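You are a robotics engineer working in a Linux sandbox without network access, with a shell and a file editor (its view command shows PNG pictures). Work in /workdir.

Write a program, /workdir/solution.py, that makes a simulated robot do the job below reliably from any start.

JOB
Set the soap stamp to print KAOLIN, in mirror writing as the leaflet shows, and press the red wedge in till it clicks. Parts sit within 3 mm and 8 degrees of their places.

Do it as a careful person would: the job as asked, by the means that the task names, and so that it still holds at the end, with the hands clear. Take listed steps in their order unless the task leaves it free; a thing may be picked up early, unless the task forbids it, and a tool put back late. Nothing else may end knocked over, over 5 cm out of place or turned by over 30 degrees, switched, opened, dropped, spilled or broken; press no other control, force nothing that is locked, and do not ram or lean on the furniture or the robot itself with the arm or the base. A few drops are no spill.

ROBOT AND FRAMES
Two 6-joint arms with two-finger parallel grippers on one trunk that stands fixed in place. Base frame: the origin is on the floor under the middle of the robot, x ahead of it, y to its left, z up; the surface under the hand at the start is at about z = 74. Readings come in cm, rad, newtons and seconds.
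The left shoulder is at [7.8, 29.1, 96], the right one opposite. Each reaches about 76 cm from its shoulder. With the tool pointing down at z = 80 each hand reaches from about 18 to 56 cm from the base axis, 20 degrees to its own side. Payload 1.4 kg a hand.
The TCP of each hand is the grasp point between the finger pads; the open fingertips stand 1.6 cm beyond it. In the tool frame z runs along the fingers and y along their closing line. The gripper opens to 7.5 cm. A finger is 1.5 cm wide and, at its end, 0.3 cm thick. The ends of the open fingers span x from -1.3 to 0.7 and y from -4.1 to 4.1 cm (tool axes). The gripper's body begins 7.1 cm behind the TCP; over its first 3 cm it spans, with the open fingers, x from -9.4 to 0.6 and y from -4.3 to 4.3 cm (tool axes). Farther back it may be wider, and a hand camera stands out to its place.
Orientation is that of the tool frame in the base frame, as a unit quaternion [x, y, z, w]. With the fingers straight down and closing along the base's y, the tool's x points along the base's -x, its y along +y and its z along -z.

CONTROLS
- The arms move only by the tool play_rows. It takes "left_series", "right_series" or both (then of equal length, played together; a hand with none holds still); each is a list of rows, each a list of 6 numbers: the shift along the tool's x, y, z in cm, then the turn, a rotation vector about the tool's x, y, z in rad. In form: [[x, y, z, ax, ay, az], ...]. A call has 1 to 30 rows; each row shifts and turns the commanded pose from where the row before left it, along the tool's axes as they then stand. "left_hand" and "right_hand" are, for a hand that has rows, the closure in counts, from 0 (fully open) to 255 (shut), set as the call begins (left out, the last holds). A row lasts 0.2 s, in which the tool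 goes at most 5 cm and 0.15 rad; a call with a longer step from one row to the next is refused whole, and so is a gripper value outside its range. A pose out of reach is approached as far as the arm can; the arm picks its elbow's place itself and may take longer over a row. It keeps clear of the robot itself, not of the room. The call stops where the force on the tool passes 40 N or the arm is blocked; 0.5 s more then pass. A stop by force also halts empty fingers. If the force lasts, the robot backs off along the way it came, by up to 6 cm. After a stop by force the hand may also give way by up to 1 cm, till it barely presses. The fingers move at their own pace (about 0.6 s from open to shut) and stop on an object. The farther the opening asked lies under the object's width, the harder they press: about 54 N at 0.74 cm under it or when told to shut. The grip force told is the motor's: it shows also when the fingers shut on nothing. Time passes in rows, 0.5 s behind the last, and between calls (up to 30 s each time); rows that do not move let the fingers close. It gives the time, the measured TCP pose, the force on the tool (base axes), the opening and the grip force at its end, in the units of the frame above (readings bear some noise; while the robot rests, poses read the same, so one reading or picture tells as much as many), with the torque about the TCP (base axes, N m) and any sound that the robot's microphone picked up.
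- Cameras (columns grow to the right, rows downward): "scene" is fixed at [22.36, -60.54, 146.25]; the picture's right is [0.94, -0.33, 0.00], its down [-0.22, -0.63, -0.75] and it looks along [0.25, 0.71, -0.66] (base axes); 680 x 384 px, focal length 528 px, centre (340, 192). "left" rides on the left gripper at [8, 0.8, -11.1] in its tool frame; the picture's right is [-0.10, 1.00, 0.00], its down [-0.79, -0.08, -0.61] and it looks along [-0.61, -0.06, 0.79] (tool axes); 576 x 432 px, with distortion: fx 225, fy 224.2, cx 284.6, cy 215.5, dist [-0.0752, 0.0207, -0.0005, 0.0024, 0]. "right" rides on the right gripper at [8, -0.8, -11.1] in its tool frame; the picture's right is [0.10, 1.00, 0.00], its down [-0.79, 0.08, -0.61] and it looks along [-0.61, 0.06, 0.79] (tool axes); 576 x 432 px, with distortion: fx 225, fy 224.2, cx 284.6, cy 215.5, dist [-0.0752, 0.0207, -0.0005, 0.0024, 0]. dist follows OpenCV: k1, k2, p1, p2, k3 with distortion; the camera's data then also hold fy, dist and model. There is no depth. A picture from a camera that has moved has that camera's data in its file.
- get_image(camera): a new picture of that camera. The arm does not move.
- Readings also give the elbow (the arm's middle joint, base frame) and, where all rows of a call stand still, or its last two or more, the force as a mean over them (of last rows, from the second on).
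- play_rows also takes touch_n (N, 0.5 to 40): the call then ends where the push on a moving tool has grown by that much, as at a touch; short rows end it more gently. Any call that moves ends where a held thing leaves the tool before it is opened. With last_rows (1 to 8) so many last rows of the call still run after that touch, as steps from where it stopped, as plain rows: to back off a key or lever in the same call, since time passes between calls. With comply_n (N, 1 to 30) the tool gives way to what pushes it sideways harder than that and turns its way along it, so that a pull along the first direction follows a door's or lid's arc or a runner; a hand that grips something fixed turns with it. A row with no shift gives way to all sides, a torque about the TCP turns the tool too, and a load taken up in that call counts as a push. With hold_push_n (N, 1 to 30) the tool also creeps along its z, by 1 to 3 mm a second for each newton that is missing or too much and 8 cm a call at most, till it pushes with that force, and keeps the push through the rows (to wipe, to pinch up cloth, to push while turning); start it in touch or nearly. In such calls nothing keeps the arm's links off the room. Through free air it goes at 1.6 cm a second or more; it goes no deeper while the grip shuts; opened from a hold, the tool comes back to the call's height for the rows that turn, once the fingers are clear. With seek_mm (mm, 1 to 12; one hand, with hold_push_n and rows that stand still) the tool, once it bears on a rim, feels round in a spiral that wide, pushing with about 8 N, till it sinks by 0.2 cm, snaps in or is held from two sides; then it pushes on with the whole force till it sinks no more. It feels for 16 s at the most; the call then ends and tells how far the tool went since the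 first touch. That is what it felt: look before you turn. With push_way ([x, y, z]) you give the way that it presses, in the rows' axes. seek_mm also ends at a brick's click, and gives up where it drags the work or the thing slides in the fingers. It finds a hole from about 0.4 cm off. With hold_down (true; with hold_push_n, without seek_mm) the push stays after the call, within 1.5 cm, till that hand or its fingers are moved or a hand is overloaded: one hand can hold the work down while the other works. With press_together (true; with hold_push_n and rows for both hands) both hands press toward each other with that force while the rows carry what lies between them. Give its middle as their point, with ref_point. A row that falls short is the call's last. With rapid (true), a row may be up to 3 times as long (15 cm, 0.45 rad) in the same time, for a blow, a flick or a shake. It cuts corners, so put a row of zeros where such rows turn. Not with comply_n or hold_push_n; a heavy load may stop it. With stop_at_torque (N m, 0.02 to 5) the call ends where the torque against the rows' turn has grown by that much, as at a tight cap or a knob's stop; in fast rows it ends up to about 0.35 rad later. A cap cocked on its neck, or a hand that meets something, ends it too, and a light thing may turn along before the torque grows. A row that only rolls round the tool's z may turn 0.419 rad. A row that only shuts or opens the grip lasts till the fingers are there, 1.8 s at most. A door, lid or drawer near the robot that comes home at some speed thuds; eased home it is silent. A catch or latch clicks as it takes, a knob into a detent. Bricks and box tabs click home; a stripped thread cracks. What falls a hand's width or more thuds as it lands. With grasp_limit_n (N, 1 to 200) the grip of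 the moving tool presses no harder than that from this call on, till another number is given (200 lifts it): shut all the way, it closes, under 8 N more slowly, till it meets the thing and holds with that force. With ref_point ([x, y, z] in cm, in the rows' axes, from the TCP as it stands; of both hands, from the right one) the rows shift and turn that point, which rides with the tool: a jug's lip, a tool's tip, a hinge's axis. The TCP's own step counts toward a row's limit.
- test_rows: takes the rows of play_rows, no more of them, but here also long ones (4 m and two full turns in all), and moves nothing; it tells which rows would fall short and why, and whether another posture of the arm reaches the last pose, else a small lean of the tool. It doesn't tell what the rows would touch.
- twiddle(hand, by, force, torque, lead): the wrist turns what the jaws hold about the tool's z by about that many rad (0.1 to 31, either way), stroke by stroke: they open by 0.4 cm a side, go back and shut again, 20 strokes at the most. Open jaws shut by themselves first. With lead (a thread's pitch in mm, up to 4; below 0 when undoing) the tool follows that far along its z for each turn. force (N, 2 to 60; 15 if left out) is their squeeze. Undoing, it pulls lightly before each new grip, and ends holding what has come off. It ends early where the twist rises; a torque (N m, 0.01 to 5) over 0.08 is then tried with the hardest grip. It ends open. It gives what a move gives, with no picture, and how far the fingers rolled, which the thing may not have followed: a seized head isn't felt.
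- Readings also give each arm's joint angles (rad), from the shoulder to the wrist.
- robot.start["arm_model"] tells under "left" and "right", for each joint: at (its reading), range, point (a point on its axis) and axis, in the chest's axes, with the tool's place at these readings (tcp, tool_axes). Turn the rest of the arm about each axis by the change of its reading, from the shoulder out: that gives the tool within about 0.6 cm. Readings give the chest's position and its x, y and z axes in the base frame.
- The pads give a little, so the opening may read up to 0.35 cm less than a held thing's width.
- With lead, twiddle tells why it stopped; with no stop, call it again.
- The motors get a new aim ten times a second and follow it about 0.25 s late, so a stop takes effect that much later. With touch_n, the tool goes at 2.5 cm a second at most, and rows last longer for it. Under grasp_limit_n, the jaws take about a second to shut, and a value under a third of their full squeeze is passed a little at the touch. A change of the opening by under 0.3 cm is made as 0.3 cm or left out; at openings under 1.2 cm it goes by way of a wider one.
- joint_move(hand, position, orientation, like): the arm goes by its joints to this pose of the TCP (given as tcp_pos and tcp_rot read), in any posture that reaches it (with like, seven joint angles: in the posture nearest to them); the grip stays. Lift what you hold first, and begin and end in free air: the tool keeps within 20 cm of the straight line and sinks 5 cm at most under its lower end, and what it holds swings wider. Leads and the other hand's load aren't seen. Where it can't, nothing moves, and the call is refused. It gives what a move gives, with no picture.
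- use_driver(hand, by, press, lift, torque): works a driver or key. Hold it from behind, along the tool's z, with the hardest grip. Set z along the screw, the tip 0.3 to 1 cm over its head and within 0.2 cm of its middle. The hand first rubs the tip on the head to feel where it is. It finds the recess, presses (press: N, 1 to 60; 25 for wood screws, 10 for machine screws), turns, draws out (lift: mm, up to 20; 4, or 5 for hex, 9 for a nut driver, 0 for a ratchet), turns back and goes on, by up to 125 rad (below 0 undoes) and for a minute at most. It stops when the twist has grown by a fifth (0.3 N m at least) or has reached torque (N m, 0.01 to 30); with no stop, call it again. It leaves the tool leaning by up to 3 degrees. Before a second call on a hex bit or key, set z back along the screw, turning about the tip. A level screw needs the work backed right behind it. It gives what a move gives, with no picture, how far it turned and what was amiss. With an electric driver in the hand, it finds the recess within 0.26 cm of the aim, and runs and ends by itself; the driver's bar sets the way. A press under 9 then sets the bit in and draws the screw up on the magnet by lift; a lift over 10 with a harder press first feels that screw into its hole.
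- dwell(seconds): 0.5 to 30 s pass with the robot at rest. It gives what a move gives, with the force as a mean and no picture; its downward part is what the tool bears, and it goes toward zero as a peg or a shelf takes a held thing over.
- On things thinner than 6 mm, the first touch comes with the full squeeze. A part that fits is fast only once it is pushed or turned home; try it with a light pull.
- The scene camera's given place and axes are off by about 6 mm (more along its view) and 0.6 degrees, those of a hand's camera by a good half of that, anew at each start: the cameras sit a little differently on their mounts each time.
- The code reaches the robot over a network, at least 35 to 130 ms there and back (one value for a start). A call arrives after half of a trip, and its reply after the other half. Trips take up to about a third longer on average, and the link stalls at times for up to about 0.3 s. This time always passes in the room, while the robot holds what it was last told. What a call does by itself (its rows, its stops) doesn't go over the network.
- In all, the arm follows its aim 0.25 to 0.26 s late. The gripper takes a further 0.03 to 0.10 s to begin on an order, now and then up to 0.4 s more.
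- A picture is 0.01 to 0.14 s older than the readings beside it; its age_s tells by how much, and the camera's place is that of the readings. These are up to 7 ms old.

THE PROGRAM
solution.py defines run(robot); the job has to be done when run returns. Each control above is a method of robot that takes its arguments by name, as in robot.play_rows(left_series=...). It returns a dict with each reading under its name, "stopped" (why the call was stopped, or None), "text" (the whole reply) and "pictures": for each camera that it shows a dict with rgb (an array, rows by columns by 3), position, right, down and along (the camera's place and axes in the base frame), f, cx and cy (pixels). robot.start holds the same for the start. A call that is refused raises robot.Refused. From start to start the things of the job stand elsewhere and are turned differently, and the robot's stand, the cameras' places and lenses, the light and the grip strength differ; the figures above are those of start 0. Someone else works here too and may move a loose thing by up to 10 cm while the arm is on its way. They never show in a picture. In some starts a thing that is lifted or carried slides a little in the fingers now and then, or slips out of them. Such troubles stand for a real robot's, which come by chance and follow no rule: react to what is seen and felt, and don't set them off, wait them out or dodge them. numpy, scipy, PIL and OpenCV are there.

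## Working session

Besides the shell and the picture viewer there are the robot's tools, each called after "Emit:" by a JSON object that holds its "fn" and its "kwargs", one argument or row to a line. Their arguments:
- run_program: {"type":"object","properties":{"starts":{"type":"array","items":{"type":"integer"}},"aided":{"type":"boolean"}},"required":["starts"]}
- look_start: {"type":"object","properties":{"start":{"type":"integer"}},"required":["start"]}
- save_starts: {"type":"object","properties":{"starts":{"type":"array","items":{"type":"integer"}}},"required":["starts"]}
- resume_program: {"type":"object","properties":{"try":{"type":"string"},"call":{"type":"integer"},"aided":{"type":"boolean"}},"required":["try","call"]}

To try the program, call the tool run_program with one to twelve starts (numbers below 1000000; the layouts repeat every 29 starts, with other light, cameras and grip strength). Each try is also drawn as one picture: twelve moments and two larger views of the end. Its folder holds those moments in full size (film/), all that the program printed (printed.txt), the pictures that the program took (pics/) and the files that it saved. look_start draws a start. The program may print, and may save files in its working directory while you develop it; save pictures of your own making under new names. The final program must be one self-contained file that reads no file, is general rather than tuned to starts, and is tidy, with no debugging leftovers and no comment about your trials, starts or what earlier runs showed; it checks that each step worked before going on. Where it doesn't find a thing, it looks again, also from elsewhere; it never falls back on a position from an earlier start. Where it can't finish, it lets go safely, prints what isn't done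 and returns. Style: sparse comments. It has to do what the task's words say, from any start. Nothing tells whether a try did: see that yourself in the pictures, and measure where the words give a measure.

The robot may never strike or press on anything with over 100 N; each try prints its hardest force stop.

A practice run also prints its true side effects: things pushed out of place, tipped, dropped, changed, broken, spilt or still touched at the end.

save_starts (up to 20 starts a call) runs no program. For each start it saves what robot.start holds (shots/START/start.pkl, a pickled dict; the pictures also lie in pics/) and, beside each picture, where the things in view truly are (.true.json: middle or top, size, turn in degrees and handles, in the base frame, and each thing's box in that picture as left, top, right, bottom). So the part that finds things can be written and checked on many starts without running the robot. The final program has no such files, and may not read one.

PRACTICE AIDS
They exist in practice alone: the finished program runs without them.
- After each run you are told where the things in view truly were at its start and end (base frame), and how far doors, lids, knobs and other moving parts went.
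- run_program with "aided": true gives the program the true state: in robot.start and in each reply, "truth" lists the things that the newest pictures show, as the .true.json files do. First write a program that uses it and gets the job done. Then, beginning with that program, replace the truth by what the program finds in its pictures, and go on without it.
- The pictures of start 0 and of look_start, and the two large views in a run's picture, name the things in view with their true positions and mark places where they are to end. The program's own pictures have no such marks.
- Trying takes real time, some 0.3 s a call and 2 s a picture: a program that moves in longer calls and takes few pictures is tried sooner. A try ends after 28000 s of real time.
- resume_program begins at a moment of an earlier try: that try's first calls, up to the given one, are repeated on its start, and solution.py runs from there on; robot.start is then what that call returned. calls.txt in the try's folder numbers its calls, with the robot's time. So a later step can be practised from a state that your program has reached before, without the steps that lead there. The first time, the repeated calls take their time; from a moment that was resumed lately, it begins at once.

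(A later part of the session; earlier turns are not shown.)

```bash
cd /workdir; cat src/p3_world.py
```

```text
# ---------------------------------------------------------------- what is known

TABLE, TABLE_Z = "table", 74.0


class Belief:
    """A joint Gaussian over named vectors."""

    def __init__(self):
        self.mean, self.covariance, self.index = np.zeros(0), np.zeros((0, 0)), {}

    def __getitem__(self, key):
        return self.mean[self.index[key]]

    def reset(self, key, spread, mean=0.0):
        if key not in self.index:
            self.index[key] = len(self.mean) + np.arange(len(spread))
            self.mean, self.covariance = (np.pad(a, (0, len(spread))) for a in (self.mean, self.covariance))
        self.loosen(key, spread, keep=0)
        self.mean[self.index[key]] = mean

    def loosen(self, key, spread, keep=1.0):
        i = self.index[key]
        self.mean[i] *= keep
        self.covariance[i] *= keep
        self.covariance[:, i] *= keep
        self.covariance[i, i] += np.square(spread)

    def update(self, keys, residual, noise, gate=26):
        """Pulls residual() toward zero, unless it is too far off to be believed."""
        i = np.concatenate([self.index[key] for key in keys])
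        mean = self.mean[i]

        def residual_at(x):
            self.mean[i] = x
            return residual()

        H, r = jacobian(residual_at, mean), residual_at(mean)
        S = H @ self.covariance[np.ix_(i, i)] @ H.T + noise
        if r @ np.linalg.solve(S, r) > gate:
            return False
        gain = self.covariance[:, i] @ H.T @ inv(S)
        self.mean -= gain @ r
        self.covariance -= gain @ S @ gain.T
        return True


@lru_cache(64)
def levers(q):
    """How far the hand's weight hangs out from each joint."""
    return -jacobian(lambda x: apply(forward(np.zeros(3), x), (-4, 0, -12)), np.array(q))[2]


# What lies between an arm's readings and its true pose: spread and mean.
ARM_ERRORS = {
    "zero": ([0.002, 0.003, 0.004, 0.022, 0.026, 0.04], [0, 0, 0.005, 0, 0, 0]),
    "sag": ([0, 1e-4, 5e-5, 7e-4, 22e-4, 0], [0, 2e-4, 0, 7e-4, 20e-4, 0]),
    "play": ([0.0015], [0.004]),
    "drift": ([0.001, 0.001, 0.001, 0.004, 0.004, 0.004], 0),
    "stand": ([0.3, 0.3, 0.3, 0.008, 0.008, 0.008], 0),
    "mount": ([0.35, 0.35, 0.35, 0.003, 0.003, 0.003], 0),
    "range": ([0.013, 0.01], [0.013, -0.012]),
}


class Limb:
    """One arm's readings, and the true poses that follow from them."""

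    def __init__(self, hand, start, belief):
        self.hand, self.belief = hand, belief
        self.keys = [(hand, kind) for kind in ARM_ERRORS]
        for key, (spread, mean) in zip(self.keys, ARM_ERRORS.values()):
            belief.reset(key, spread, mean)
        model = start["arm_model"][hand]
        self.base = np.r_[model["point"][0][:2], model["point"][1][2]] + start["chest position"]
        self.sense = 0
        self.finger_fits = 0
        self.read(start)
        self.mount = inv(self.read_pose) @ View(start["pictures"][hand]).read_pose
        self.last_look = self.joints

    def read(self, reply):
        self.read_pose = pose(reply[f"{self.hand}_tcp_pos"],
                              Rotation.from_quat(reply[f"{self.hand}_tcp_rot"]).as_matrix())
        self.joints = inverse(self.base, self.read_pose)
        self.opening = reply[f"{self.hand}_gripper_width"]

    def error(self, kind):
        return self.belief[self.hand, kind]

    def slack(self, q, sense):
        """True joints less read joints; sense is the way the base joint last turned."""
        slack = self.error("zero") + self.error("drift") + self.error("sag") * levers(tuple(q))
        slack[0] -= self.error("play")[0] * sense
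        return slack

    def stand(self):
        return pose(self.base) @ step(self.error("stand")) @ pose(-self.base)

    def tool(self, q=None, sense=None):
        q, sense = (self.joints, self.sense) if q is None else (q, sense)
        return self.stand() @ forward(self.base, q + self.slack(q, sense))

    def camera(self, q=None, sense=None):
        return self.tool(q, sense) @ self.lens()

    def lens(self):
        return self.mount @ step(self.error("mount"))

    def joints_for(self, T, sense=0):
        """The readings at which the tool truly has this pose, or these poses close to each other."""
        q = inverse(self.base, inv(self.stand()) @ T)
        return q - self.slack(q.reshape(-1, 6)[-1], sense)

    def begin_look(self, view):
        self.joints = inverse(self.base, view.read_pose @ inv(self.mount))
        keep = 0.85 * np.exp(-norm(self.joints - self.last_look) / 0.5)
        self.belief.loosen((self.hand, "drift"), np.multiply(ARM_ERRORS["drift"][0], np.sqrt(1 - keep ** 2)), keep)
        self.belief.loosen((self.hand, "zero"), np.multiply(ARM_ERRORS["zero"][0], 0.03))
        self.last_look = self.joints

    def see_fingers(self, view):
        fit = fit_fingers(view, inv(self.lens()), self.opening)
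        if fit.cost < 0.2:
            self.finger_fits += self.belief.update(
                [(self.hand, "mount")], lambda: step_between(fit.pose, inv(self.lens()))[:3], 0.07 ** 2 * np.eye(3))

    def hide_hand(self, view):
        for side in (-1, 1):
            for piece in finger_pieces(self.opening, side):
                view.cover(view.hidden, apply(inv(self.lens()), piece), 3)
        row, column = int(view.centre[1] + 0.2 * view.focal[1]), int(view.centre[0])
        view.hidden[row:, column - 200:column + 200] = 1


def resting(name, M):
    """M set flat on the table, on the face that it is nearest to lying on."""
    axis = 2 if name == HOLDER else abs(M[2, :3]).argmax()
    up = M[:3, axis] * np.sign(M[2, axis])
    R = Rotation.align_vectors([UP], [up])[0].as_matrix() @ M[:3, :3]
    return pose((*M[:2, 3], TABLE_Z + (0 if name == HOLDER else SIZE[name][axis] / 2)), R)


def flipped_like(name, M, like):
    return M @ spin(np.pi) if name in SYMMETRIC and np.trace(M[:3, :2].T @ like[:3, :2]) < 0 else M


@dataclass
class Part:
    parent: str
    anchor: np.ndarray
    seen_from: float = np.inf


ON_TABLE = np.array([3, 3, 0.01, 0.003, 0.003, 0.3])
IN_HAND = np.array([0.15, 0.02, 0.15, 0.015, 0.03, 0.01])
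IN_HOLDER = np.array([0.25, 0.04, 0.05, 0.02, 0.03, 0.02])
SLID = np.array([0.3, 0.02, 0.4, 0.03, 0.2, 0.02])
NUDGED = np.array([0.15, 0.15, 0, 0, 0, 0.02])
FIT_NOISE = (np.array([0.025, 0.025, 0.02, 0.02, 0.02, 0.014]), np.array([0.03, 0.02, 0.03, 0.01, 0.005, 0.005]))
BLOCK_PRIOR = np.diag(np.array([1, 1, 1, 0.07, 0.07, 0.5]) ** -2.0)
HOLDER_PRIOR = np.diag(np.array([1, 1, 1, 0.07, 0.07, 0.2]) ** -2.0)
HELD_PRIOR = np.diag(np.array([0.4, 0.4, 0.4, 0.1, 0.1, 0.1]) ** -2.0)
WORK_AREA = (np.array([48.0, 8.0]), np.array([29.0, 42.0]))


class World:
    """Where the parts and the hands truly are, from all pictures so far."""

    def __init__(self, start):
        self.belief = Belief()
        self.limbs = {hand: Limb(hand, start, self.belief) for hand in HANDS}
        self.parts, self.last_place = {}, {}
        self.spots, self.view = [], None
        self.clutter = Clutter()

    def put(self, name, parent, anchor, spread):
        self.parts[name] = Part(parent, anchor, self.parts[name].seen_from if name in self.parts else np.inf)
        self.belief.reset(name, spread)

    def forget(self, name):
        self.last_place[name] = self.place(name)[:2, 3]
        del self.parts[name]

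    def attach(self, limb, name):
        """The fingers centre the block between them and square it up."""
        M = inv(limb.tool()) @ self.place(name)
        across = M[:3, abs(M[1, :3]).argmax()]
        R = Rotation.align_vectors([(0, np.sign(across[1]), 0)], [across])[0].as_matrix()
        self.put(name, limb.hand, pose(M[:3, 3] * (1, 0, 1), R @ M[:3, :3]), IN_HAND)

    def detach(self, name, parent):
        M = self.place(name)
        if parent == TABLE:
            self.put(name, TABLE, resting(name, M), ON_TABLE)
        else:
            self.put(name, HOLDER, flipped_like(name, slot(name), inv(self.place(HOLDER)) @ M), IN_HOLDER)

    def on(self, parent):
        if parent == HOLDER and HOLDER not in self.parts:
            return []
        return [name for name, part in self.parts.items() if part.parent == parent and name != HOLDER]

    def row_excess(self, name):
        """How far the letter before this part stands out of its place."""
        before = ORDER[:ORDER.index(name)][-1:]
        return max([self.local(other)[0, 3] - slot(other)[0, 3] for other in before] + [0])

    def local(self, name):
        x, anchor = self.belief[name], self.parts[name].anchor
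        return pose(anchor[:3, 3] + x[:3], turn(x[3:]) @ anchor[:3, :3])

    def place(self, name):
        parent = self.parts[name].parent
        if parent == TABLE:
            return self.local(name)
        return (self.place(HOLDER) if parent == HOLDER else self.limbs[parent].tool()) @ self.local(name)

    def strays(self):
        """Small things on the open table that have no name yet."""
        spots = [xy for xy in self.spots if np.all(abs(xy - WORK_AREA[0]) < WORK_AREA[1] - (3, 0))
                 and self.clutter.distance(np.array([(*xy, TABLE_Z + 2)]))[0] > 1
                 and self.clutter.bare_share(xy, 2.5, 4) > 0.6]
        if HOLDER in self.parts:
            holder = inv(self.place(HOLDER))
            spots = [xy for xy in spots if np.any(abs(apply(holder, (*xy, TABLE_Z))[:2]) > BASE_HALF + 0.5)]
        return spots

    def expected(self, limb, name):
        return inv(limb.camera()) @ self.place(name)

    def weigh(self, limb, name, fit):
        kind = int(name == HOLDER)
        ray = np.r_[inv(fit.pose)[:3, 3] - kind * RIM * UP, 0, 0, 0]
        noise = inv(fit.information) + np.outer(ray, ray) * 0.016 ** 2 + np.diag(FIT_NOISE[kind] ** 2)

        def residual():
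            M = flipped_like(name, self.expected(limb, name), fit.pose)
            return step_between(fit.pose, M) - fit.offset - limb.error("range")[kind] * ray

        keys = limb.keys + [name] + [HOLDER] * (self.parts[name].parent == HOLDER)
        return self.belief.update(keys, residual, noise)

    def note(self, limb, name, fit):
        """Takes in a part seen on the table; a far sighting doesn't overrule a nearer one."""
        distance, known = norm(fit.pose[:3, 3]), self.parts.get(name)
        if known and known.parent != TABLE:
            return False
        if not (known and self.weigh(limb, name, fit)):
            M = resting(name, limb.camera() @ fit.pose)
            rivals = [other for other in self.on(TABLE) if norm(self.place(other)[:2, 3] - M[:2, 3]) < 1.3]
            rivals = set(rivals + [name] * bool(known))
            if distance > 30 and any(self.parts[other].seen_from < distance for other in rivals):
                return False
            for other in rivals:
                self.forget(other)
            self.put(name, TABLE, M, ON_TABLE)
            if not self.weigh(limb, name, fit):
                self.forget(name)
                return False
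        self.parts[name].seen_from = min(self.parts[name].seen_from, distance)
        return True

    def covered(self, view, limb, names, grow=2):
        mask = view.hidden.copy()
        for name in names:
            corners = apply(self.expected(limb, name), outline(name))
            if corners[:, 2].min() > 2:
                view.cover(mask, corners, grow)
        return mask

    def see_held(self, view, limb, name):
        for spread in (0, SLID):
            self.belief.loosen(name, spread)
            M = self.expected(limb, name)
            fit = Patch(view, name, M, margin=12, mask=np.zeros_like(view.hidden)).fit(name, M, HELD_PRIOR, 10)
            if fit.cost < 0.25 and self.weigh(limb, name, fit):
                return True
        return False

    def track(self, limb, name):
        """Fits a known block in the last picture, however flat the view of it."""
        if name not in self.parts:
            return set()
        view, M = self.view, self.expected(limb, name)
        mask = view.hidden
        if self.parts[name].parent == HOLDER:
            top = box_corners(SIZE[name] / 2 + 0.05, shoulder(name), SIZE[name][2] / 2)
            mask = view.hidden | (1 - view.cover(np.zeros_like(mask), apply(M, top), 2))
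        fit = Patch(view, name, M, margin=10, mask=mask, alone=mask is view.hidden).fit(name, M, HELD_PRIOR, 10)
        return {name} if fit.cost < 0.25 and self.weigh(limb, name, fit) else set()

    def see_holder(self, view, limb, search):
        mask = self.covered(view, limb, self.on(HOLDER) + self.on(TABLE))
        if HOLDER in self.parts:
            M = self.expected(limb, HOLDER)
            if norm(M[:3, 3]) < 50 and view.free(view.project(apply(M, outline(HOLDER))), mask).sum() > 4:
                fit = fit_holder(view, M, HOLDER_PRIOR, mask)
                if fit.cost < 0.3 and self.weigh(limb, HOLDER, fit):
                    return True
                if fit.cost < 0.15 and search:
                    self.belief.loosen(HOLDER, 3 * NUDGED)
                    if self.weigh(limb, HOLDER, fit):
                        return True
        if not search:
            return False
        guess, score = holder_guess(view, inv(limb.camera()) @ pose((*WORK_AREA[0], TABLE_Z)), WORK_AREA[1])
        if score < (0.35 if self.on(HOLDER) else 0.6):
            return False
        fit = fit_holder(view, guess, HOLDER_PRIOR, view.hidden)
        return fit.cost < 0.3 and stripe_shown(view, fit.pose) and self.note(limb, HOLDER, fit)

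    def see_blocks(self, view, limb, middle, half):
        mask = self.covered(view, limb, [HOLDER] * (HOLDER in self.parts) + self.on(HOLDER))
        camera = limb.camera()

        def plain(xy):
            """Whether a block there would show well."""
            M = pose((*xy, TABLE_Z + 1.2))
            pixels = view.project(apply(inv(camera) @ M, outline(WEDGE)))
            away = camera[:3, 3] - M[:3, 3]
            return (norm(away) < 46 and away[2] > np.sin(deg(36)) * norm(away) and view.free(pixels, mask).all()
                    and np.all(abs(xy - middle) < half))

        level = inv(camera) @ pose((*middle, TABLE_Z + 1.2))
        spots = [(camera @ M)[:2, 3] for M in block_spots(view, level, half, mask)]
        due = [self.place(name)[:2, 3] for name in self.on(TABLE)]
        due = [xy for xy in due if plain(xy) and all(norm(xy - spot) > 1.5 for spot in spots)]
        self.spots = [xy for xy in self.spots if not plain(xy) and all(norm(xy - spot) > 2 for spot in spots)]
        seen = set()
        for xy in filter(plain, spots + due):
            found = identify(view, inv(camera) @ pose((*xy, TABLE_Z + 1.2)), BLOCK_PRIOR, mask)
            if found and found[0] not in seen and self.note(limb, *found):
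                seen.add(found[0])
        known = [self.place(name)[:2, 3] for name in self.on(TABLE)]
        self.spots = [xy for xy in self.spots + spots if all(norm(xy - other) > 2 for other in known)]
        return seen

    def observe(self, hand, picture, area=None, holder_wanted=False):
        """Takes in a picture and tells which parts it showed; area is where to look for loose blocks."""
        limb, view = self.limbs[hand], View(picture)
        limb.begin_look(view)
        if limb.opening > FULL_OPENING - 0.3 and limb.finger_fits < 4:
            limb.see_fingers(view)
        limb.hide_hand(view)
        seen = {name for name in self.on(hand) if self.see_held(view, limb, name)}
        view.hidden = self.covered(view, limb, self.on(hand), 3)
        if self.see_holder(view, limb, holder_wanted or HOLDER not in self.parts):
            seen.add(HOLDER)
        if area is not None:
            seen |= self.see_blocks(view, limb, *area)
            parts = self.covered(view, limb, seen - set(self.on(hand)), 4) > view.hidden
            self.clutter.add(view, limb, parts, [self.place(name)[:2, 3] for name in seen])
        self.view = view
        return seen


class Clutter:
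    """How high other things may stand: a place is free where the table was seen through it."""

    ORIGIN, SHAPE = np.array([10.0, -60.0, TABLE_Z]), (80, 135, 36)
    UNSEEN, LOW, EDGE = 18.0, 3.0, 23.0

    def __init__(self):
        self.cells = np.moveaxis(np.indices(self.SHAPE[:2]), 0, -1) + self.ORIGIN[:2]
        self.heights = self.UNSEEN + np.maximum(self.cells[..., 0] - 68, 0)
        self.near_parts = np.zeros(self.SHAPE[:2], bool)
        self.waiting, self.distances = [], None

    def add(self, view, limb, parts, places):
        for xy in places:
            self.near_parts |= norm(self.cells - xy, axis=-1) < 14
        brassy, ruddy = cv2.blur(view.brassy, (5, 5)), cv2.blur(view.ruddy, (5, 5))
        table = (brassy > -0.09) & (brassy < 0.15) & (ruddy > -0.05) & (ruddy < 0.12) & (view.image[..., 1] > 0.3)
        table = cv2.morphologyEx((table & (view.hidden == 0)).astype(np.uint8), cv2.MORPH_OPEN, np.ones((5, 5)))
        _, labels, stats, _ = cv2.connectedComponentsWithStats(table)
        table = (table > 0) & (stats[labels, cv2.CC_STAT_AREA] > 12000)
        blocked = cv2.dilate((~(table | parts)).astype(np.uint8), np.ones((3, 3)))
        self.waiting.append((view, blocked, limb, limb.joints, limb.sense))

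    def carve(self):
        """Done as late as can be, when the cameras' poses are known best."""
        levels = np.arange(26)
        voxels = np.moveaxis(np.indices((*self.SHAPE[:2], len(levels))), 0, -1) + self.ORIGIN
        for view, blocked, limb, q, sense in self.waiting:
            camera = limb.camera(q, sense)
            points = apply(inv(camera), voxels)
            distance = norm(points, axis=-1)
            free = (view.free(view.project(points), blocked) & (points[..., 2] > 0.45 * distance)
                    & (camera[2, 3] - voxels[..., 2] > 0.45 * distance))
            free = free[..., :-1] & free[..., 1:]
            self.heights = np.minimum(self.heights, np.where(free.any(-1), free.argmax(-1), np.inf))
        self.waiting = []
        # Polished things mirror the table, so away from the parts anything at all counts as tall.
        heights = np.where(self.near_parts | (self.heights < 2), self.heights, np.maximum(self.heights, self.UNSEEN))
        heights[(heights <= self.LOW) | (self.cells[..., 0] < self.EDGE)] = 0
        self.distances = ndimage.distance_transform_edt(np.arange(self.SHAPE[2]) >= heights[..., None])

    def distance(self, points):
        if self.waiting:
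            self.carve()
        return ndimage.map_coordinates(self.distances, np.moveaxis(points - self.ORIGIN, -1, 0),
                                       order=1, mode="nearest") - 0.5

    def bare_share(self, xy, inner, outer):
        if self.waiting:
            self.carve()
        away = norm(self.cells - xy, axis=-1)
        return np.mean(self.heights[(away >= inner) & (away < outer)] <= 1)
```

```bash
cd /workdir; cat src/p4_plan.py src/p5_motion.py
```

```text
# ---------------------------------------------------------------- planning

# Balls round the gripper, wrist and camera, with room to spare: x, y, z in the tool, and radius.
HAND_BALLS = np.array([(x, y, -8.3, 2.1) for x in np.linspace(-8.5, -0.3, 4) for y in np.linspace(-3.4, 3.4, 4)]
                      + [(-4.4, 0, z, 5.4) for z in (-13, -17, -21, -25)]
                      + [(9.2, -1.2, -11.3, 2.7), (9.2, 1.2, -11.3, 2.7), (4.5, 0, -13, 3.0)])
FIXED_BOXES = [(pose((0, 0, TABLE_Z - 50)), (200, 200, 50)), (pose((0, 0, 0)), (16.3, 70, 84.5)),
               (pose((0, 0, 0)), (12, 70, 130))]
TILTS = deg([-12, 0, 10, 20, 30, 38, 44])
TIPPING = ((deg(-30), deg(44)), (deg(44), deg(-30)))
OPEN_BY, CONTACT_GRID = 1.3, 0.04
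LOOK_RISE, SLOT_RISE = 5.0, 3.6
LIFT = np.array([0, -1, 0, 1, 0, 0])


@lru_cache(None)
def hand_balls(opening):
    heights, backs, thicknesses = np.transpose(FINGER_CUTS)
    fingers = [(x, side * (opening / 2 + np.interp(h, heights, thicknesses)), TIP - h, 0.25 + 0.08 * h)
               for h in (0, 0.7, 1.4, 2.2, 3.2, 4.7, 6.5) for side in (-1, 1)
               for x in np.linspace(np.interp(h, heights, backs), FINGER_FRONT, 3 + int(h / 2))]
    return np.r_[HAND_BALLS, fingers]


def box_of(name, M):
    if name == HOLDER:
        return M, (*BASE_HALF, RIM)
    return M, SIZE[name] / 2


def box_distances(boxes, points):
    frames, halves = np.array([inv(M) for M, _ in boxes]), np.array([half for _, half in boxes])
    beyond = abs(points @ frames[:, :3, :3].transpose(0, 2, 1) + frames[:, None, :3, 3]) - halves[:, None]
    return (norm(np.maximum(beyond, 0), axis=-1) + np.minimum(beyond.max(-1), 0)).min(0)


@lru_cache(None)
def finger_contact(tilt, depth):
    """Where a finger's face lies within depth of its lowest point, and the TCP's height over that point."""
    heights, backs, _ = np.transpose(FINGER_CUTS)
    x, h = np.meshgrid(np.arange(FINGER_FRONT, -4, -CONTACT_GRID), np.arange(0, 3, CONTACT_GRID))
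    points = np.stack([x, 0 * x, TIP - h], -1)[x > np.interp(h, heights, backs)] @ facing(0, tilt).T
    lowest = points[:, 2].min()
    return points[points[:, 2] < lowest + depth, 0], -lowest


@dataclass
class Grip:
    hand: str
    tool: np.ndarray
    width: float
    merit: float
    goal: np.ndarray = None


def grip_on(hand, name, M, yaw, tilt, tip_height, shun=0):
    """A grip across a block at M, in its frame; the fingers don't overhang the side opposite to shun."""
    level = pose(M[:3, 3]) @ spin(yaw)
    corners = apply(inv(level) @ M, solid(name)[0])
    low, high = corners.min(0), corners.max(0)
    xs, tcp_height = finger_contact(tilt, round(high[2] - low[2] - tip_height, 1))
    offset = -xs.mean()
    if shun:
        offset = shun * max(shun * offset, 0.12 - high[0] - (shun * xs).min())
    area = np.sum(abs(xs + offset) < high[0]) * CONTACT_GRID ** 2
    tool = inv(M) @ level @ pose((offset, 0, low[2] + tip_height + tcp_height), facing(0, tilt))
    return Grip(hand, tool, high[1] - low[1], 2 * min(area, 0.9) - 5 * (tilt - deg(12)) ** 2)


def level_heading(M):
    axis = M[:3, abs(M[2, :3]).argmin()]
    return np.arctan2(axis[1], axis[0])


def best_of(grips):
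    return max((grip for grip in grips if grip.merit > -np.inf), key=lambda grip: grip.merit, default=None)


class Planner:
    def __init__(self, world):
        self.world = world
        self.random = np.random.default_rng(0)
        self.whim = 0.0

    def boxes(self, hand, ignore=()):
        world = self.world
        other = world.limbs[HANDS[hand == HANDS[0]]]
        boxes = FIXED_BOXES + [(other.read_pose @ pose((0.5, 0, -15)), (11, 6.5, 17))]
        boxes += [(pose((*xy, TABLE_Z + 1.2)), (0.9, 0.9, 1.2)) for xy in world.strays()]
        names = world.on(TABLE) + world.on(HOLDER) + [HOLDER] * (HOLDER in world.parts)
        return boxes + [box_of(name, world.place(name)) for name in names if name not in ignore]

    def clearance(self, poses, balls, boxes):
        points = (balls[:, :3] @ poses[:, :3, :3].transpose(0, 2, 1) + poses[:, None, :3, 3]).reshape(-1, 3)
        radii = np.tile(balls[:, 3], len(poses))
        return min((box_distances(boxes, points) - radii).min(),
                   (self.world.clutter.distance(points) - np.maximum(radii, 0.6)).min())

    def merit(self, hand, T, opening, boxes, rise=LOOK_RISE):
        """How comfortably the tool comes down to T."""
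        poses = np.array([raised(T, height) for height in (rise + 1.5, rise / 2, 0)])
        limb = self.world.limbs[hand]
        if joint_room(inverse(limb.base, poses)) < 0:
            return -np.inf
        room = joint_room(limb.joints_for(poses))
        clear = self.clearance(poses, hand_balls(round(opening, 1)), boxes) if room > 1 else -1
        if clear < 0:
            return -np.inf
        return 0.5 * min(room, 3) + 2 * min(clear, 0.6) + self.whim * self.random.normal()

    def insertions(self, name, holder):
        """The grips with which the part can be set into a holder at this pose."""
        grips, M = [], holder @ slot(name)
        for hand in HANDS:
            boxes = self.boxes(hand, [HOLDER, name] + self.world.on(HOLDER))
            for side, tilt in product((1, -1), TILTS):
                grip = grip_on(hand, name, M, heading(M) + np.pi * (side < 0), tilt,
                               RIM - FLOOR + 0.22, side * (name != ORDER[0]))
                grip.merit += self.merit(hand, M @ grip.tool, grip.width + OPEN_BY, boxes, SLOT_RISE)
                grips += [grip] * bool(grip.merit > -np.inf)
        return grips

    def fetching(self, name, M, insertions, boxes):
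        """The best grip that takes an upright block from M straight to its slot."""
        grips = []
        for grip, flip in product(insertions, (spin(0), spin(np.pi))[:1 + (name in SYMMETRIC)]):
            merit = self.merit(grip.hand, M @ flip @ grip.tool, grip.width + OPEN_BY, boxes[grip.hand])
            grips.append(Grip(grip.hand, flip @ grip.tool, grip.width, grip.merit + merit, flip))
        return best_of(grips)

    def free_places(self, name, near):
        boxes = self.boxes(HANDS[0], [name])[len(FIXED_BOXES):]
        places = np.array([(x, y, TABLE_Z + 1) for x in range(28, 57, 3) for y in range(-21, 37, 3)], float)
        places = places[box_distances(boxes, places) > 4, :2]
        cost = norm(places - near, axis=1) + 1.5 * norm((places - (40, 0)) * (1, 0.5), axis=1)
        chosen = []
        for xy in places[np.argsort(cost + 10 * self.whim * self.random.normal(size=len(cost)))]:
            if all(norm(xy - other) > 5 for other in chosen) and self.world.clutter.bare_share(xy, 0, 4) == 1:
                chosen.append(xy)
        return chosen[:10]

    def loose_grips(self, name, M, tilts, boxes):
        """The grips that can take the block off the table."""
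        grips = []
        for hand, quarter, tilt in product(HANDS, range(4), tilts):
            grip = grip_on(hand, name, M, level_heading(M) + quarter * np.pi / 2, tilt, 0.9 if M[2, 2] > 0.5 else 0.4)
            grip.merit += self.merit(hand, M @ grip.tool, grip.width + OPEN_BY, boxes[hand])
            grips += [grip] * bool(grip.merit > -np.inf)
        return sorted(grips, key=lambda grip: -grip.merit)

    def set_down(self, name, grip, R, places, boxes):
        """The grip with the best goal on the table for a block turned like R about any upright axis."""
        height = -apply(pose(R=R), outline(name))[:, 2].min()
        for xy in places:
            goals = [pose((*xy, TABLE_Z + height)) @ spin(yaw) @ pose(R=R) for yaw in deg(np.arange(0, 360, 30))]
            found = best_of(Grip(grip.hand, grip.tool, grip.width, grip.merit + self.merit(
                grip.hand, goal @ grip.tool, grip.width + OPEN_BY, boxes[grip.hand]), goal) for goal in goals)
            if found:
                return found

    def righting(self, name, M, places, boxes):
        """A grip and a goal that roll a fallen block a quarter turn toward upright."""
        for first, last in TIPPING:
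            for grip in self.loose_grips(name, M, [first], boxes):
                axis = (M @ grip.tool)[:3, 1]
                R = turn(axis * (first - last)) @ M[:3, :3]
                found = R[2, 2] > M[2, 2] + 0.5 and self.set_down(name, grip, R, places, boxes)
                if found:
                    return found

    def staging(self, name, M, places, onward, boxes):
        """A grip and a goal on the table from which onward() finds a way."""
        grips, found = self.loose_grips(name, M, TILTS, boxes), []
        for xy in places:
            for yaw in deg(np.arange(0, 360, 30)):
                goal = pose((*xy, M[2, 3])) @ spin(yaw) @ pose(R=M[:3, :3])
                there = best_of(Grip(grip.hand, grip.tool, grip.width, grip.merit + self.merit(
                    grip.hand, goal @ grip.tool, grip.width + OPEN_BY, boxes[grip.hand]), goal) for grip in grips)
                further = there and onward(goal)
                if further:
                    there.merit += further.merit
                    found.append(there)
            if len(found) > 5:
                break
        return best_of(found)

    def next_move(self, name):
        """A grip on the block, and whether it leads into the holder rather than back to the table."""
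        world = self.world
        M, boxes = world.place(name), {hand: self.boxes(hand, [name]) for hand in HANDS}
        places = self.free_places(name, M[:2, 3])
        upright = M[2, 2] > 0.5
        if upright:
            onward = partial(self.fetching, name, insertions=self.insertions(name, world.place(HOLDER)), boxes=boxes)
        else:
            onward = partial(self.righting, name, places=places, boxes=boxes)
        grip = onward(M)
        return (grip, upright) if grip else (self.staging(name, M, places, onward, boxes), False)

    def unloading(self, limb, name):
        """A goal on the table for the block in the hand."""
        M, grip = self.world.place(name), Grip(limb.hand, inv(self.world.local(name)), limb.opening, 0)
        return self.set_down(name, grip, resting(name, M)[:3, :3], self.free_places(name, M[:2, 3]),
                             {limb.hand: self.boxes(limb.hand)})

    def pressing(self):
        """A pose of the shut fingers on the wedge's top."""
        grips, M = [], self.world.place(HOLDER) @ slot(WEDGE)
        for hand in HANDS:
            boxes = self.boxes(hand, [HOLDER, WEDGE])
            for yaw, tilt in product(deg(np.arange(0, 360, 30)), TILTS):
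                xs, tcp_height = finger_contact(tilt, 0.1)
                tool = pose(R=turn([0, 0, yaw])) @ pose((-xs.mean(), 0, shoulder(WEDGE) + tcp_height), facing(0, tilt))
                merit = self.merit(hand, raised(M @ tool, 0.4), 0, boxes, SLOT_RISE) - 8 * (tilt - deg(5)) ** 2
                grips.append(Grip(hand, tool, 0, merit - 0.3 * abs(np.sin(yaw))))
        return best_of(grips)

    def viewpoint(self, hand, point, distance, bearing=None):
        """A tool pose from which the camera looks at the point, if possible along this bearing."""
        limb, boxes = self.world.limbs[hand], self.boxes(hand)
        outward = np.arctan2(*(point[:2] - limb.base[:2])[::-1])
        sight, best = turn([0, deg(-18), 0])[:, 2], (-np.inf, None)
        for yaw, tilt, extra in product(deg(np.arange(-90, 91, 30)), deg([0, 12, 24, 32]), (0, 6, 12)):
            R = facing(outward + yaw, tilt)
            T = pose(point - R @ (limb.mount[:3, 3] + (distance + extra) * sight), R)
            astray = abs(yaw) / 4 if bearing is None else 2 * abs(wrap(outward + yaw - bearing))
            merit = self.merit(hand, T, limb.opening, boxes, 0) - astray - 2 * tilt - extra / 8
            best = max(best, (merit, T), key=lambda entry: entry[0])
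        return best

    def route(self, limb, goal):
        """Joint waypoints to the goal, as low as leaves the hand and its load clear."""
        balls, boxes = hand_balls(round(limb.opening, 1)), self.boxes(limb.hand)
        for name in self.world.on(limb.hand):
            balls = np.r_[balls, np.c_[apply(self.world.local(name), outline(name)), np.full(8, 0.3)]]

        def clear(a, b):
            path = np.linspace(a, b, 2 + int(abs(b - a)[:3].max() / 0.04 + abs(b - a)[3:].max() / 0.15))
            offset = limb.slack(b, 0)
            return self.clearance(np.array([limb.stand() @ forward(limb.base, q + offset) for q in path]), balls, boxes)

        start, options = limb.joints, []
        ends = [min(clear(q, q), 1.0) - 0.3 for q in (start, goal)]
        for up, down in sorted(product((0, 0.07, 0.15, 0.25, 0.4, 0.55), repeat=2), key=sum):
            a, b = (np.clip(q + LIFT * lift, JOINT_LOW + 0.05, JOINT_HIGH - 0.05) for q, lift in ((start, up), (goal, down)))
            spare = min(clear(start, a) - ends[0], clear(b, goal) - ends[1], clear(a, b) - 1.2)
            options.append((spare, [a] * (up > 0) + [b] * (down > 0) + [goal]))
            if spare > 0:
                break
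        spare, waypoints = max(options, key=lambda option: option[0])
        return waypoints if spare > -0.8 else None


# ---------------------------------------------------------------- motion

class Setback(Exception):
    """A step didn't work; the job goes on from a fresh look."""


# A joint starts to follow only once its command leads by this much.
FRICTION = np.array([10, 24, 20, 17, 17, 15]) * 1e-3
REACH = np.array([50, 50, 35, 25, 25, 20])
GRIP_FORCE = 22


class Arm:
    def __init__(self, robot, limb):
        self.robot, self.limb, self.hand = robot, limb, limb.hand
        self.reply = robot.start
        self.command = self.goal = None
        self.bias, self.lean = np.zeros(6), np.zeros(6)
        self.learnt_at = np.zeros(6)

    def call(self, control, **arguments):
        self.reply = getattr(self.robot, control)(**arguments)
        self.limb.read(self.reply)

    def rows(self, rows, **options):
        """Whether all rows were played as given."""
        for k in range(0, len(rows), 30):
            self.call("play_rows", **{f"{self.hand}_series": np.round(rows[k:k + 30], 6).tolist()}, **options)
            if self.reply["stopped"] or "as far as the arm can" in self.reply["text"]:
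                return False
        return True

    def play(self, commands, **options):
        rows, at = [], self.command
        for T in commands:
            whole = step_between(at, T)
            for left in range(int(max(norm(whole[:3]) / 4, norm(whole[3:]) / 0.13)) + 1, 0, -1):
                rows.append(step_between(at, T) / left)
                at = at @ step(rows[-1])
        self.command = None
        if not self.rows(rows, **options):
            raise Setback(f"the {self.hand} arm stopped: {self.reply['stopped'] or 'out of reach'}")
        self.command = at

    def regain(self, height):
        """Rises out of any contact and makes the command known again."""
        goal = self.limb.read_pose[2, 3] + height
        for _ in range(8):
            if self.limb.read_pose[2, 3] >= goal:
                break
            self.rows([np.r_[self.limb.read_pose[2, :3] * 0.7, 0, 0, 0]] * 3)
        q = np.clip(self.limb.joints, JOINT_LOW + 0.02, JOINT_HIGH - 0.02)
        T = forward(self.limb.base, q)
        self.call("joint_move", hand=self.hand, position=T[:3, 3].tolist(), like=self.reply[f"{self.hand}_joint angles"],
                  orientation=Rotation.from_matrix(T[:3, :3]).as_quat().tolist())
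        self.command, self.goal, self.lean = T, self.limb.joints, np.zeros(6)

    def drive(self, waypoints, pace, pause=0, **options):
        """Takes the joint readings through the waypoints, at pace cm a row."""
        commands = []
        for q in waypoints:
            if joint_room(q) < 0:
                raise Setback(f"the {self.hand} arm can't reach that far")
        for q in waypoints:
            move = q - self.goal
            lean = np.where(abs(move) > 0.003, np.sign(move), self.lean)
            path = np.linspace(self.goal, q, int(abs(move * REACH).max() / pace) + 2)
            commands += list(path[int(np.all(lean == self.lean)):] + lean * FRICTION)
            commands += commands[-1:] * pause
            self.goal, self.lean = q, lean
        commands += commands[-1:] * 2
        self.limb.sense = self.lean[0]
        self.play([forward(self.limb.base, np.clip(q + self.bias, JOINT_LOW, JOINT_HIGH)) for q in commands], **options)

    def line(self, A, B, pace=0.5):
        """Moves the tool straight from where it was sent to, near the true pose A, to the true pose B."""
        whole = step_between(A, B)
        shares = np.linspace(0, 1, int(norm(whole[:3]) / 1.7) + 2)[1:]
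        self.drive(self.limb.joints_for(np.array([A @ step(whole * s) for s in shares]), self.lean[0]), pace)

    def rise(self, height):
        T = self.limb.tool(self.goal, self.lean[0])
        self.line(T, raised(T, height), 0.8)

    def approach(self, T, height=1.5, sense=1):
        """Comes down to the true pose T with every joint running the same way each time."""
        above, goal = self.limb.joints_for(np.array([raised(T, height), T]), sense)
        way = np.where(abs(goal - above) > 0.003, np.sign(goal - above), 1)
        way[0] = sense
        self.drive([above, np.clip(above - 1.4 * way * FRICTION, JOINT_LOW, JOINT_HIGH), above, goal], 0.6)
        gain = 0.8 if norm(goal - self.learnt_at) > 0.3 else 0.5
        self.bias = np.clip(self.bias + gain * (goal - self.limb.joints), -0.04, 0.04)
        self.learnt_at = goal

    def open_to(self, width):
        self.play([self.command], **{f"{self.hand}_hand": round(255 * (1 - width / FULL_OPENING))})

    def squeeze(self, force=GRIP_FORCE):
        self.play([self.command] * 2, grasp_limit_n=force, **{f"{self.hand}_hand": 255})

    def press(self, force):
        """Pushes straight down with this force; tells whether a click was heard."""
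        self.command = None
        self.rows(np.zeros((8, 6)), hold_push_n=force, push_way=(-self.limb.tool()[2, :3]).tolist())
        return any(sound in str(self.reply.get("heard", "")) for sound in ("snap", "click"))
```

```bash
cd /workdir; cat src/p6_job.py dev/dbg.py dev/pv.py dev/rp.py dev/x1.py dev/mk.sh
```

```text
# ---------------------------------------------------------------- the job

# Poses high over everything, for the left hand: position, yaw and tilt.
PARK = ((24, 42, 98), 0, 9)
SURVEY = (((31, 24, 96), 0, 5), ((32, 4, 96), -25, 5), ((48, 6, 96), -15, 20), ((47, 28, 96), 5, 15))
HOVER, GAP, SHOVE = RIM - FLOOR + 0.3, 0.45, 0.3
ATTEMPTS = 10


def high_pose(hand, position, yaw, tilt):
    return pose(np.multiply(position, (1, SIDE[hand], 1)), facing(deg(yaw) * SIDE[hand], deg(tilt)))


class Job:
    def __init__(self, robot):
        self.robot = robot
        self.world = World(robot.start)
        self.planner = Planner(self.world)
        self.arms = {hand: Arm(robot, limb) for hand, limb in self.world.limbs.items()}
        self.busy = None
        self.clicked = False

    # ---- looking and travelling

    def look(self, arm, around=None, half=8.0, holder_wanted=False):
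        picture = self.robot.get_image(camera=arm.hand)["pictures"][arm.hand]
        area = None if around is None else (np.array(around[:2]), np.broadcast_to(half, 2))
        return self.world.observe(arm.hand, picture, area, holder_wanted)

    def travel(self, arm, T):
        waypoints = self.planner.route(arm.limb, arm.limb.joints_for(T))
        if waypoints is None:
            raise Setback("no clear way")
        arm.drive(waypoints, 3.5, pause=1)

    def arrive(self, arm, T, sense=1):
        self.travel(arm, raised(T, 1.5))
        arm.approach(T, sense=sense)

    def park(self):
        if self.busy:
            self.travel(self.busy, high_pose(self.busy.hand, *PARK))
            self.busy = None

    def take(self, hand):
        if self.busy is not self.arms[hand]:
            self.park()
            self.busy = self.arms[hand]
        return self.busy

    def survey(self):
        for hand, arm in self.arms.items():
            self.world.observe(hand, self.robot.start["pictures"][hand], WORK_AREA, True)
            arm.regain(0)
            arm.drive([arm.limb.joints_for(high_pose(hand, *PARK))], 3.5)
        for hand, arm in self.arms.items():
            for entry in SURVEY:
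                arm.drive([arm.limb.joints_for(high_pose(hand, *entry))], 3.5, pause=1)
                self.look(arm, *WORK_AREA, True)
            arm.drive([arm.limb.joints_for(high_pose(hand, *PARK))], 3.5)

    def inspect(self, xy, distance=22, bearing=None, half=12.0):
        """Looks at a place on the table with whichever hand sees it best; tells which parts showed."""
        loaded = [hand for hand in HANDS if self.world.on(hand)]
        views = {hand: self.planner.viewpoint(hand, np.array([*xy, TABLE_Z + 1.5]), distance, bearing)
                 for hand in loaded or HANDS}
        hand = max(views, key=lambda hand: views[hand][0] + (self.arms[hand] is self.busy))
        if views[hand][1] is None:
            return set()
        arm = self.take(hand)
        self.arrive(arm, views[hand][1])
        return self.look(arm, xy, half, True)

    def search(self, name):
        world = self.world
        last = world.last_place.get(name, WORK_AREA[0])
        places = [(last, 30, 16)] * (name in world.last_place)
        grid = sorted(product((32, 47, 62), (-18, 0, 18, 36)), key=lambda xy: norm(xy - last))
        places += [(np.array(xy, float), 32, 16) for xy in grid]
        visited = []
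        while name not in world.parts:
            strays = [xy for xy in world.strays() if name != HOLDER and all(norm(xy - old) > 2.5 for old in visited)]
            if strays and (len(places) <= len(grid)):
                visited.append(min(strays, key=lambda xy: norm(xy - last)))
                self.inspect(visited[-1], 20)
            elif places:
                xy, distance, half = places.pop(0)
                self.inspect(xy, distance, half=half)
            else:
                raise Setback(f"the {name} isn't to be found")

    # ---- handling

    def pick(self, name, grip):
        world, arm = self.world, self.take(grip.hand)
        planned = world.place(name)

        def target():
            return world.place(name) @ grip.tool

        def check(seen):
            if name not in seen:
                if name in world.parts:
                    world.forget(name)
                raise Setback(f"the {name} isn't where it was")
            moved = step_between(planned, flipped_like(name, world.place(name), planned))
            if norm(moved[:3]) > 1.5 or norm(moved[3:]) > 0.2:
                raise Setback(f"the {name} has moved")

        arm.open_to(grip.width + OPEN_BY)
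        self.arrive(arm, raised(target(), LOOK_RISE))
        check(self.look(arm, planned[:3, 3], 7.0) | world.track(arm.limb, name))
        for _ in range(4):
            arm.approach(raised(target(), 2.0))
            check(self.look(arm) | world.track(arm.limb, name))
            miss = inv(target())[:3, :3] @ (arm.limb.tool() - raised(target(), 2.0))[:3, 3]
            if norm(miss) < 0.2:
                break
        arm.line(raised(target(), 2.0), target())
        if arm.limb.tool()[2, 3] > target()[2, 3] + 0.5:
            raise Setback(f"the fingers met something over the {name}")
        arm.squeeze()
        if abs(arm.limb.opening - grip.width + 0.1) > 0.3:
            arm.open_to(grip.width + OPEN_BY)
            world.forget(name)
            raise Setback(f"the fingers missed the {name}")
        world.attach(arm.limb, name)
        arm.rise(LOOK_RISE)
        return arm

    def release(self, arm, name, parent, width):
        self.world.detach(name, parent)
        arm.open_to(width + OPEN_BY)
        arm.rise(LOOK_RISE)

    def look_holding(self, arm, name, **options):
        seen = self.look(arm, **options)
        if name not in seen:
            raise Setback(f"the {name} doesn't show between the fingers")
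        return seen

    def set_down(self, arm, name, grip):
        world = self.world

        def target():
            return grip.goal @ inv(world.local(name))

        self.arrive(arm, raised(target(), LOOK_RISE))
        self.look_holding(arm, name, around=grip.goal[:3, 3])
        arm.approach(raised(target(), 1.5))
        arm.line(raised(target(), 1.5), raised(target(), -0.15))
        self.release(arm, name, TABLE, grip.width)

    def insert(self, arm, name, grip):
        world = self.world
        gap = world.row_excess(name) + (GAP if name != WEDGE else 0)

        def target(along, height):
            return world.place(HOLDER) @ pose((along, 0, height)) @ slot(name) @ grip.goal @ inv(world.local(name))

        def miss():
            """How far the block's foot is from its place."""
            foot = apply(inv(world.place(HOLDER)) @ world.place(name), -SIZE[name][2] / 2 * UP)
            return foot - (slot(name)[0, 3], 0, FLOOR)

        def look():
            if HOLDER not in self.look_holding(arm, name):
                self.find_holder_again()
                return False
            return True

        sense = np.sign(arm.limb.joints_for(target(0, 0))[0] - arm.limb.joints_for(target(1, 0))[0])
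        sighted = False
        for _ in range(12):
            if not sighted:
                self.arrive(arm, target(gap, SLOT_RISE), sense)
                sighted = look()
                continue
            arm.approach(target(gap, HOVER), sense=sense)
            sighted = look()
            if not sighted or abs(miss()[1]) > 0.1 or abs(miss()[0] - gap) > 0.22:
                continue
            arm.line(target(gap, HOVER), target(gap, 0.1))
            world.belief.loosen(HOLDER, NUDGED / 3)
            if miss()[2] < 0.5:
                break
        else:
            raise Setback(f"the {name} doesn't go into the channel")
        if name != WEDGE:
            arm.line(target(gap, 0.1), target(-SHOVE, 0.05), 0.25)
            world.belief.loosen(HOLDER, NUDGED)
        self.release(arm, name, HOLDER, grip.width)
        self.look(arm)
        if not world.track(arm.limb, name):
            print("not seen in holder", name)

    def find_holder_again(self):
        if HOLDER not in self.inspect(self.world.place(HOLDER)[:2, 3], 28):
            self.world.forget(HOLDER)
            self.search(HOLDER)

    def set_part(self, name):
        world = self.world
        for wanted in (HOLDER, name):
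            self.search(wanted)
        if world.parts[name].parent == HOLDER:
            return True
        grip, straight = self.planner.next_move(name)
        if grip is None:
            raise Setback(f"the {name} can't be gripped")
        arm = self.pick(name, grip)
        (self.insert if straight else self.set_down)(arm, name, grip)
        return False

    def lock(self):
        world = self.world
        grip = self.planner.pressing()
        if grip is None:
            raise Setback("the wedge can't be reached")
        arm = self.take(grip.hand)

        def target(height):
            return raised(world.place(HOLDER) @ slot(WEDGE) @ grip.tool, height)

        self.arrive(arm, target(SLOT_RISE))
        self.look(arm, holder_wanted=True)
        arm.squeeze(200)
        for _ in range(3):
            arm.approach(target(1.0))
            if HOLDER not in self.look(arm):
                self.find_holder_again()
                raise Setback("the holder has moved")
            if norm((arm.limb.tool() - target(1.0))[:2, 3]) < 0.15:
                break
        arm.line(target(1.0), target(-0.1))
        for force in (12, 20, 26, 30):
            if arm.press(force):
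                self.clicked = True
                break
        world.belief.loosen(HOLDER, NUDGED)
        arm.regain(3)
        return self.clicked

    def recover(self):
        """Gets the busy hand free and empty."""
        arm, world = self.busy, self.world
        if arm is None:
            return
        if arm.command is None:
            arm.regain(2.5)
        elif arm.limb.tool()[2, 3] < TABLE_Z + 6:
            arm.rise(3)
        for name in world.on(arm.hand):
            if arm.limb.opening < 0.7:
                world.forget(name)
                arm.open_to(4)
                continue
            grip = self.planner.unloading(arm.limb, name)
            self.set_down(arm, name, grip)

    def persist(self, step, *arguments):
        """Repeats a step until it tells that it is done."""
        for attempt in range(ATTEMPTS):
            self.planner.whim = 0.15 * max(attempt - 1, 0)
            try:
                self.recover()
                if step(*arguments):
                    return True
            except (Setback, self.robot.Refused) as trouble:
                print("Trying again:", trouble)
        return False

    def run(self):
        self.survey()
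        for name in ORDER:
            if not self.persist(self.set_part, name):
                print("not set", name)
                break
        else:
            self.persist(self.lock)
        self.recover()
        self.park()


def run(robot):
    Job(robot).run()


# ---- debugging harness
import pickle, time, traceback
np.set_printoptions(precision=2, suppress=True, linewidth=200)
LOGF = open('log.txt', 'w')
DBG = dict(truth={}, pics=[], n=0, t=0)
def L(*a):
    print('%5.0f' % DBG['t'], *a, file=LOGF, flush=True)
def short(n): return 'wedge' if 'wedge' in n else 'holder' if n == 'stamp holder' else n.split()[1].upper() if n.startswith('letter') else None
def wrapm(cls, name, before=None, after=None):
    f = getattr(cls, name)
    def g(self, *a, **k):
        if before: before(self, *a, **k)
        r = f(self, *a, **k)
        if after: after(self, r, *a, **k)
        return r
    setattr(cls, name, g)
class Spy:
    def __init__(s, r): s.r = r; s.start = r.start; s.Refused = r.Refused; s.note(r.start)
    def note(s, o):
        DBG['t'] = o.get('time_s', DBG['t'])
        for t in o.get('truth') or []:
            if short(t['name']): DBG['truth'][short(t['name'])] = t
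    def __getattr__(s, n):
        def f(**k):
            o = getattr(s.r, n)(**k); DBG['n'] += 1; s.note(o)
            ex = [l for l in o.get('text', '').split('\n') if not l.startswith(('left_', 'right_', 'time', 'chest', 'truth')) and 'joints allow' not in l]
            if ex and n != 'get_image': L('  TEXT', DBG['n'], n, ex)
            return o
        return f
def trel(name):
    t, h = DBG['truth'].get(name), DBG['truth'].get(HOLDER)
    if not t or not h or name not in ORDER: return ''
    H = pose((*h['centre'][:2], 74)) @ spin(deg(h['yaw']))
    return 'TRUE %s yaw %.0f tilt %s' % (apply(inv(H), t['centre']) - slot(name)[:3, 3], (t['yaw'] - h['yaw'] + 90) % 180 - 90, t['tilt'])
def _obs(w, r, hand, picture, area=None, holder_wanted=False):
    k = len(DBG['pics']); limb = w.limbs[hand]
    exp = {n: w.expected(limb, n) for n in w.on(TABLE) + w.on(HOLDER) + w.on(hand) + [HOLDER] * (HOLDER in w.parts)}
    DBG['pics'].append(dict(hand=hand, pic={**picture, 'rgb': cv2.imencode('.png', picture['rgb'])[1]}, exp=exp, parents={n: p.parent for n, p in w.parts.items()}, opening=limb.opening, sense=limb.sense, area=area, wanted=holder_wanted, lens=limb.lens(), camera=limb.camera(), truth=dict(DBG['truth']), call=DBG['n']))
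    s = ''
    for n in w.on(hand):
        s += ' grip %s' % (w.belief[n] * [1, 1, 1, 57, 57, 57])[[0, 2, 4]]
        if HOLDER in r and n in ORDER:
            R = inv(w.place(HOLDER) @ slot(n)) @ w.place(n); R = flipped_like(n, R, np.eye(4))
            s += ' rel %s %s %s' % (R[:3, 3], np.degrees(turn_of(R)).round(), trel(n))
    L('  pic', k, hand[0], ''.join(sorted(n[0] for n in r)), ' '.join(DBG.pop('w', [])), s)
wrapm(World, 'observe', after=_obs)
def _w(w, r, limb, name, fit):
    if not r or name == HOLDER or w.parts[name].parent != TABLE or fit.cost > .15: DBG.setdefault('w', []).append('%s:%.2f%s' % (name[0], fit.cost, '' if r else '!'))
wrapm(World, 'weigh', after=_w)
def _tr(w, r, limb, name):
    L('  track', name, bool(r), ' '.join(DBG.pop('w', [])), *((w.belief[name][:3], trel(name)) if name in w.on(HOLDER) else ()))
wrapm(World, 'track', after=_tr)
def _err(a): return (forward(a.limb.base, a.limb.joints) - forward(a.limb.base, a.goal))[:3, 3]
wrapm(Arm, 'approach', after=lambda a, r, *x, **k: L('  approach', _err(a), 'bias', (a.bias * 1e3).round().astype(int)))
wrapm(Arm, 'line', after=lambda a, r, A, B, *x: L('  line', (B - A)[:3, 3].round(1), 'err', _err(a), 'F', a.reply[a.hand + '_wrist_force']))
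wrapm(Arm, 'squeeze', after=lambda a, r, *x: L('  squeeze', a.limb.opening, a.reply[a.hand + '_grasp_force']))
wrapm(Arm, 'press', after=lambda a, r, f: L('  press', f, r, a.limb.tool()[:3, 3], a.reply[a.hand + '_wrist_force'], trel(WEDGE)))
def _mv(p, r, name):
    g = r[0]
    if g:
        T = p.world.place(name) @ g.tool
        L('PLAN', name, 'call', DBG['n'], 'straight' if r[1] else 'stage %s' % g.goal[:2, 3], g.hand, 'tilt %.0f' % np.degrees(np.arctan2(-T[2, 0], -T[2, 2])), 'merit %.1f' % g.merit, 'at', T[:2, 3], 'q', p.world.limbs[g.hand].joints_for(T))
wrapm(Planner, 'next_move', after=_mv)
wrapm(Job, 'inspect', before=lambda j, xy, *a, **k: L(' inspect', xy, a))
_print = print
def print(*a, **k):
    _print(*a, **k)
    if 'file' not in k: L('PRINT', *a)
_run = run
def run(robot):
    t = time.process_time()
    try:
        _run(Spy(robot))
    except Exception:
        print(traceback.format_exc()[-900:])
    pickle.dump(DBG['pics'], open('pics.pkl', 'wb'))
    print('calls', DBG['n'], 'pics', len(DBG['pics']), 'time', DBG['t'], 'cpu %.0f' % (time.process_time() - t))
from lib import *
def load(run):
    f=sorted(glob.glob('/workdir/runs/'+run+'*/pics.pkl'))[-1];P=pickle.load(open(f,'rb'))
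    for p in P:p['pic']['rgb']=cv2.imdecode(p['pic']['rgb'],1)
    return P
def draw(p,k,crop=None,z=1):
    v=View(p['pic']);im=cv2.resize(p['pic']['rgb'][...,::-1],None,fx=z,fy=z,interpolation=cv2.INTER_CUBIC)
    for n,M in p['exp'].items():
        c=apply(M,outline(n))
        if c[:,2].min()<2:continue
        for u in (v.project(c)+.5)*z-.5:cv2.circle(im,tuple(np.round(np.clip(u,-9999,9999)).astype(int)),1,(0,255,0),-1)
    if crop:im=im[crop[1]*z:crop[3]*z,crop[0]*z:crop[2]*z].copy()
    cv2.putText(im,str(k),(3,20),0,.7,(255,255,0),2);return im
if __name__=='__main__':
    P=load(sys.argv[1]);ks=eval(sys.argv[2]);full=len(sys.argv)>3
    mont([draw(P[k],k) if full else draw(P[k],k,(185,90,385,270),2) for k in ks],min(len(ks),3 if full else 4),'tmp/a.png',.8)
from pv import *
run=sys.argv[1];P=load(run);k=int(glob.glob('/workdir/runs/'+run+'*')[0].split('start')[1])
st=pickle.load(open(f'shots/{k%29}/start.pkl','rb'));w=World(st)
up=Belief.update
def upd(s,keys,residual,noise,gate=26):
    i=np.concatenate([s.index[key] for key in keys]);mean=s.mean[i]
    def at(x):s.mean[i]=x;return residual()
    H,r=jacobian(at,mean),at(mean);S=H@s.covariance[np.ix_(i,i)]@H.T+noise;c=r@np.linalg.solve(S,r)
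    if c>15 or HOLDER in keys:print('   ',keys[-1],'chi %.0f'%c,r,'sd',np.sqrt(np.diag(S)),'noise',np.sqrt(np.diag(noise)))
    return up(s,keys,residual,noise,gate)
Belief.update=upd
for i,p in enumerate(P[:10]):
    L=w.limbs[p['hand']];L.opening=p['opening'];v=View(p['pic']);q=inverse(L.base,v.read_pose@inv(L.mount))
    L.sense=p.get('sense',0 if i<2 else np.sign(q[0]-L.joints[0]))
    print(i,sorted(w.observe(p['hand'],p['pic'],WORK_AREA,True)))
from pv import *
P=load('018');o=[]
for i in(3,6,7):
    p=P[i];v=View(p['pic']);M=p['exp'][HOLDER];f=fit_holder(v,M,HOLDER_PRIOR,v.hidden);print(i,f.cost,step_between(M,f.pose),f.offset)
    im=cv2.resize(p['pic']['rgb'][...,::-1],None,fx=4,fy=4,interpolation=cv2.INTER_CUBIC)
    for X,c in((M,(0,255,0)),(f.pose,(255,0,255))):
        for u in (v.project(apply(X,holder_marks(inv(X)[:3,3])[:,0]))+.5)*4-.5:cv2.circle(im,tuple(np.round(u).astype(int)),1,c,-1)
    u=(v.project(M[:3,3])*4).astype(int);o.append(np.pad(im,((240,240),(240,240),(0,0)))[u[1]:u[1]+480,u[0]:u[0]+480])
mont(o,3,'tmp/a.png')
#!/bin/bash
# usage: mk.sh extra-files...   builds solution.py from src + extras
cd /workdir; cat src/p*.py "$@" > solution.py
```

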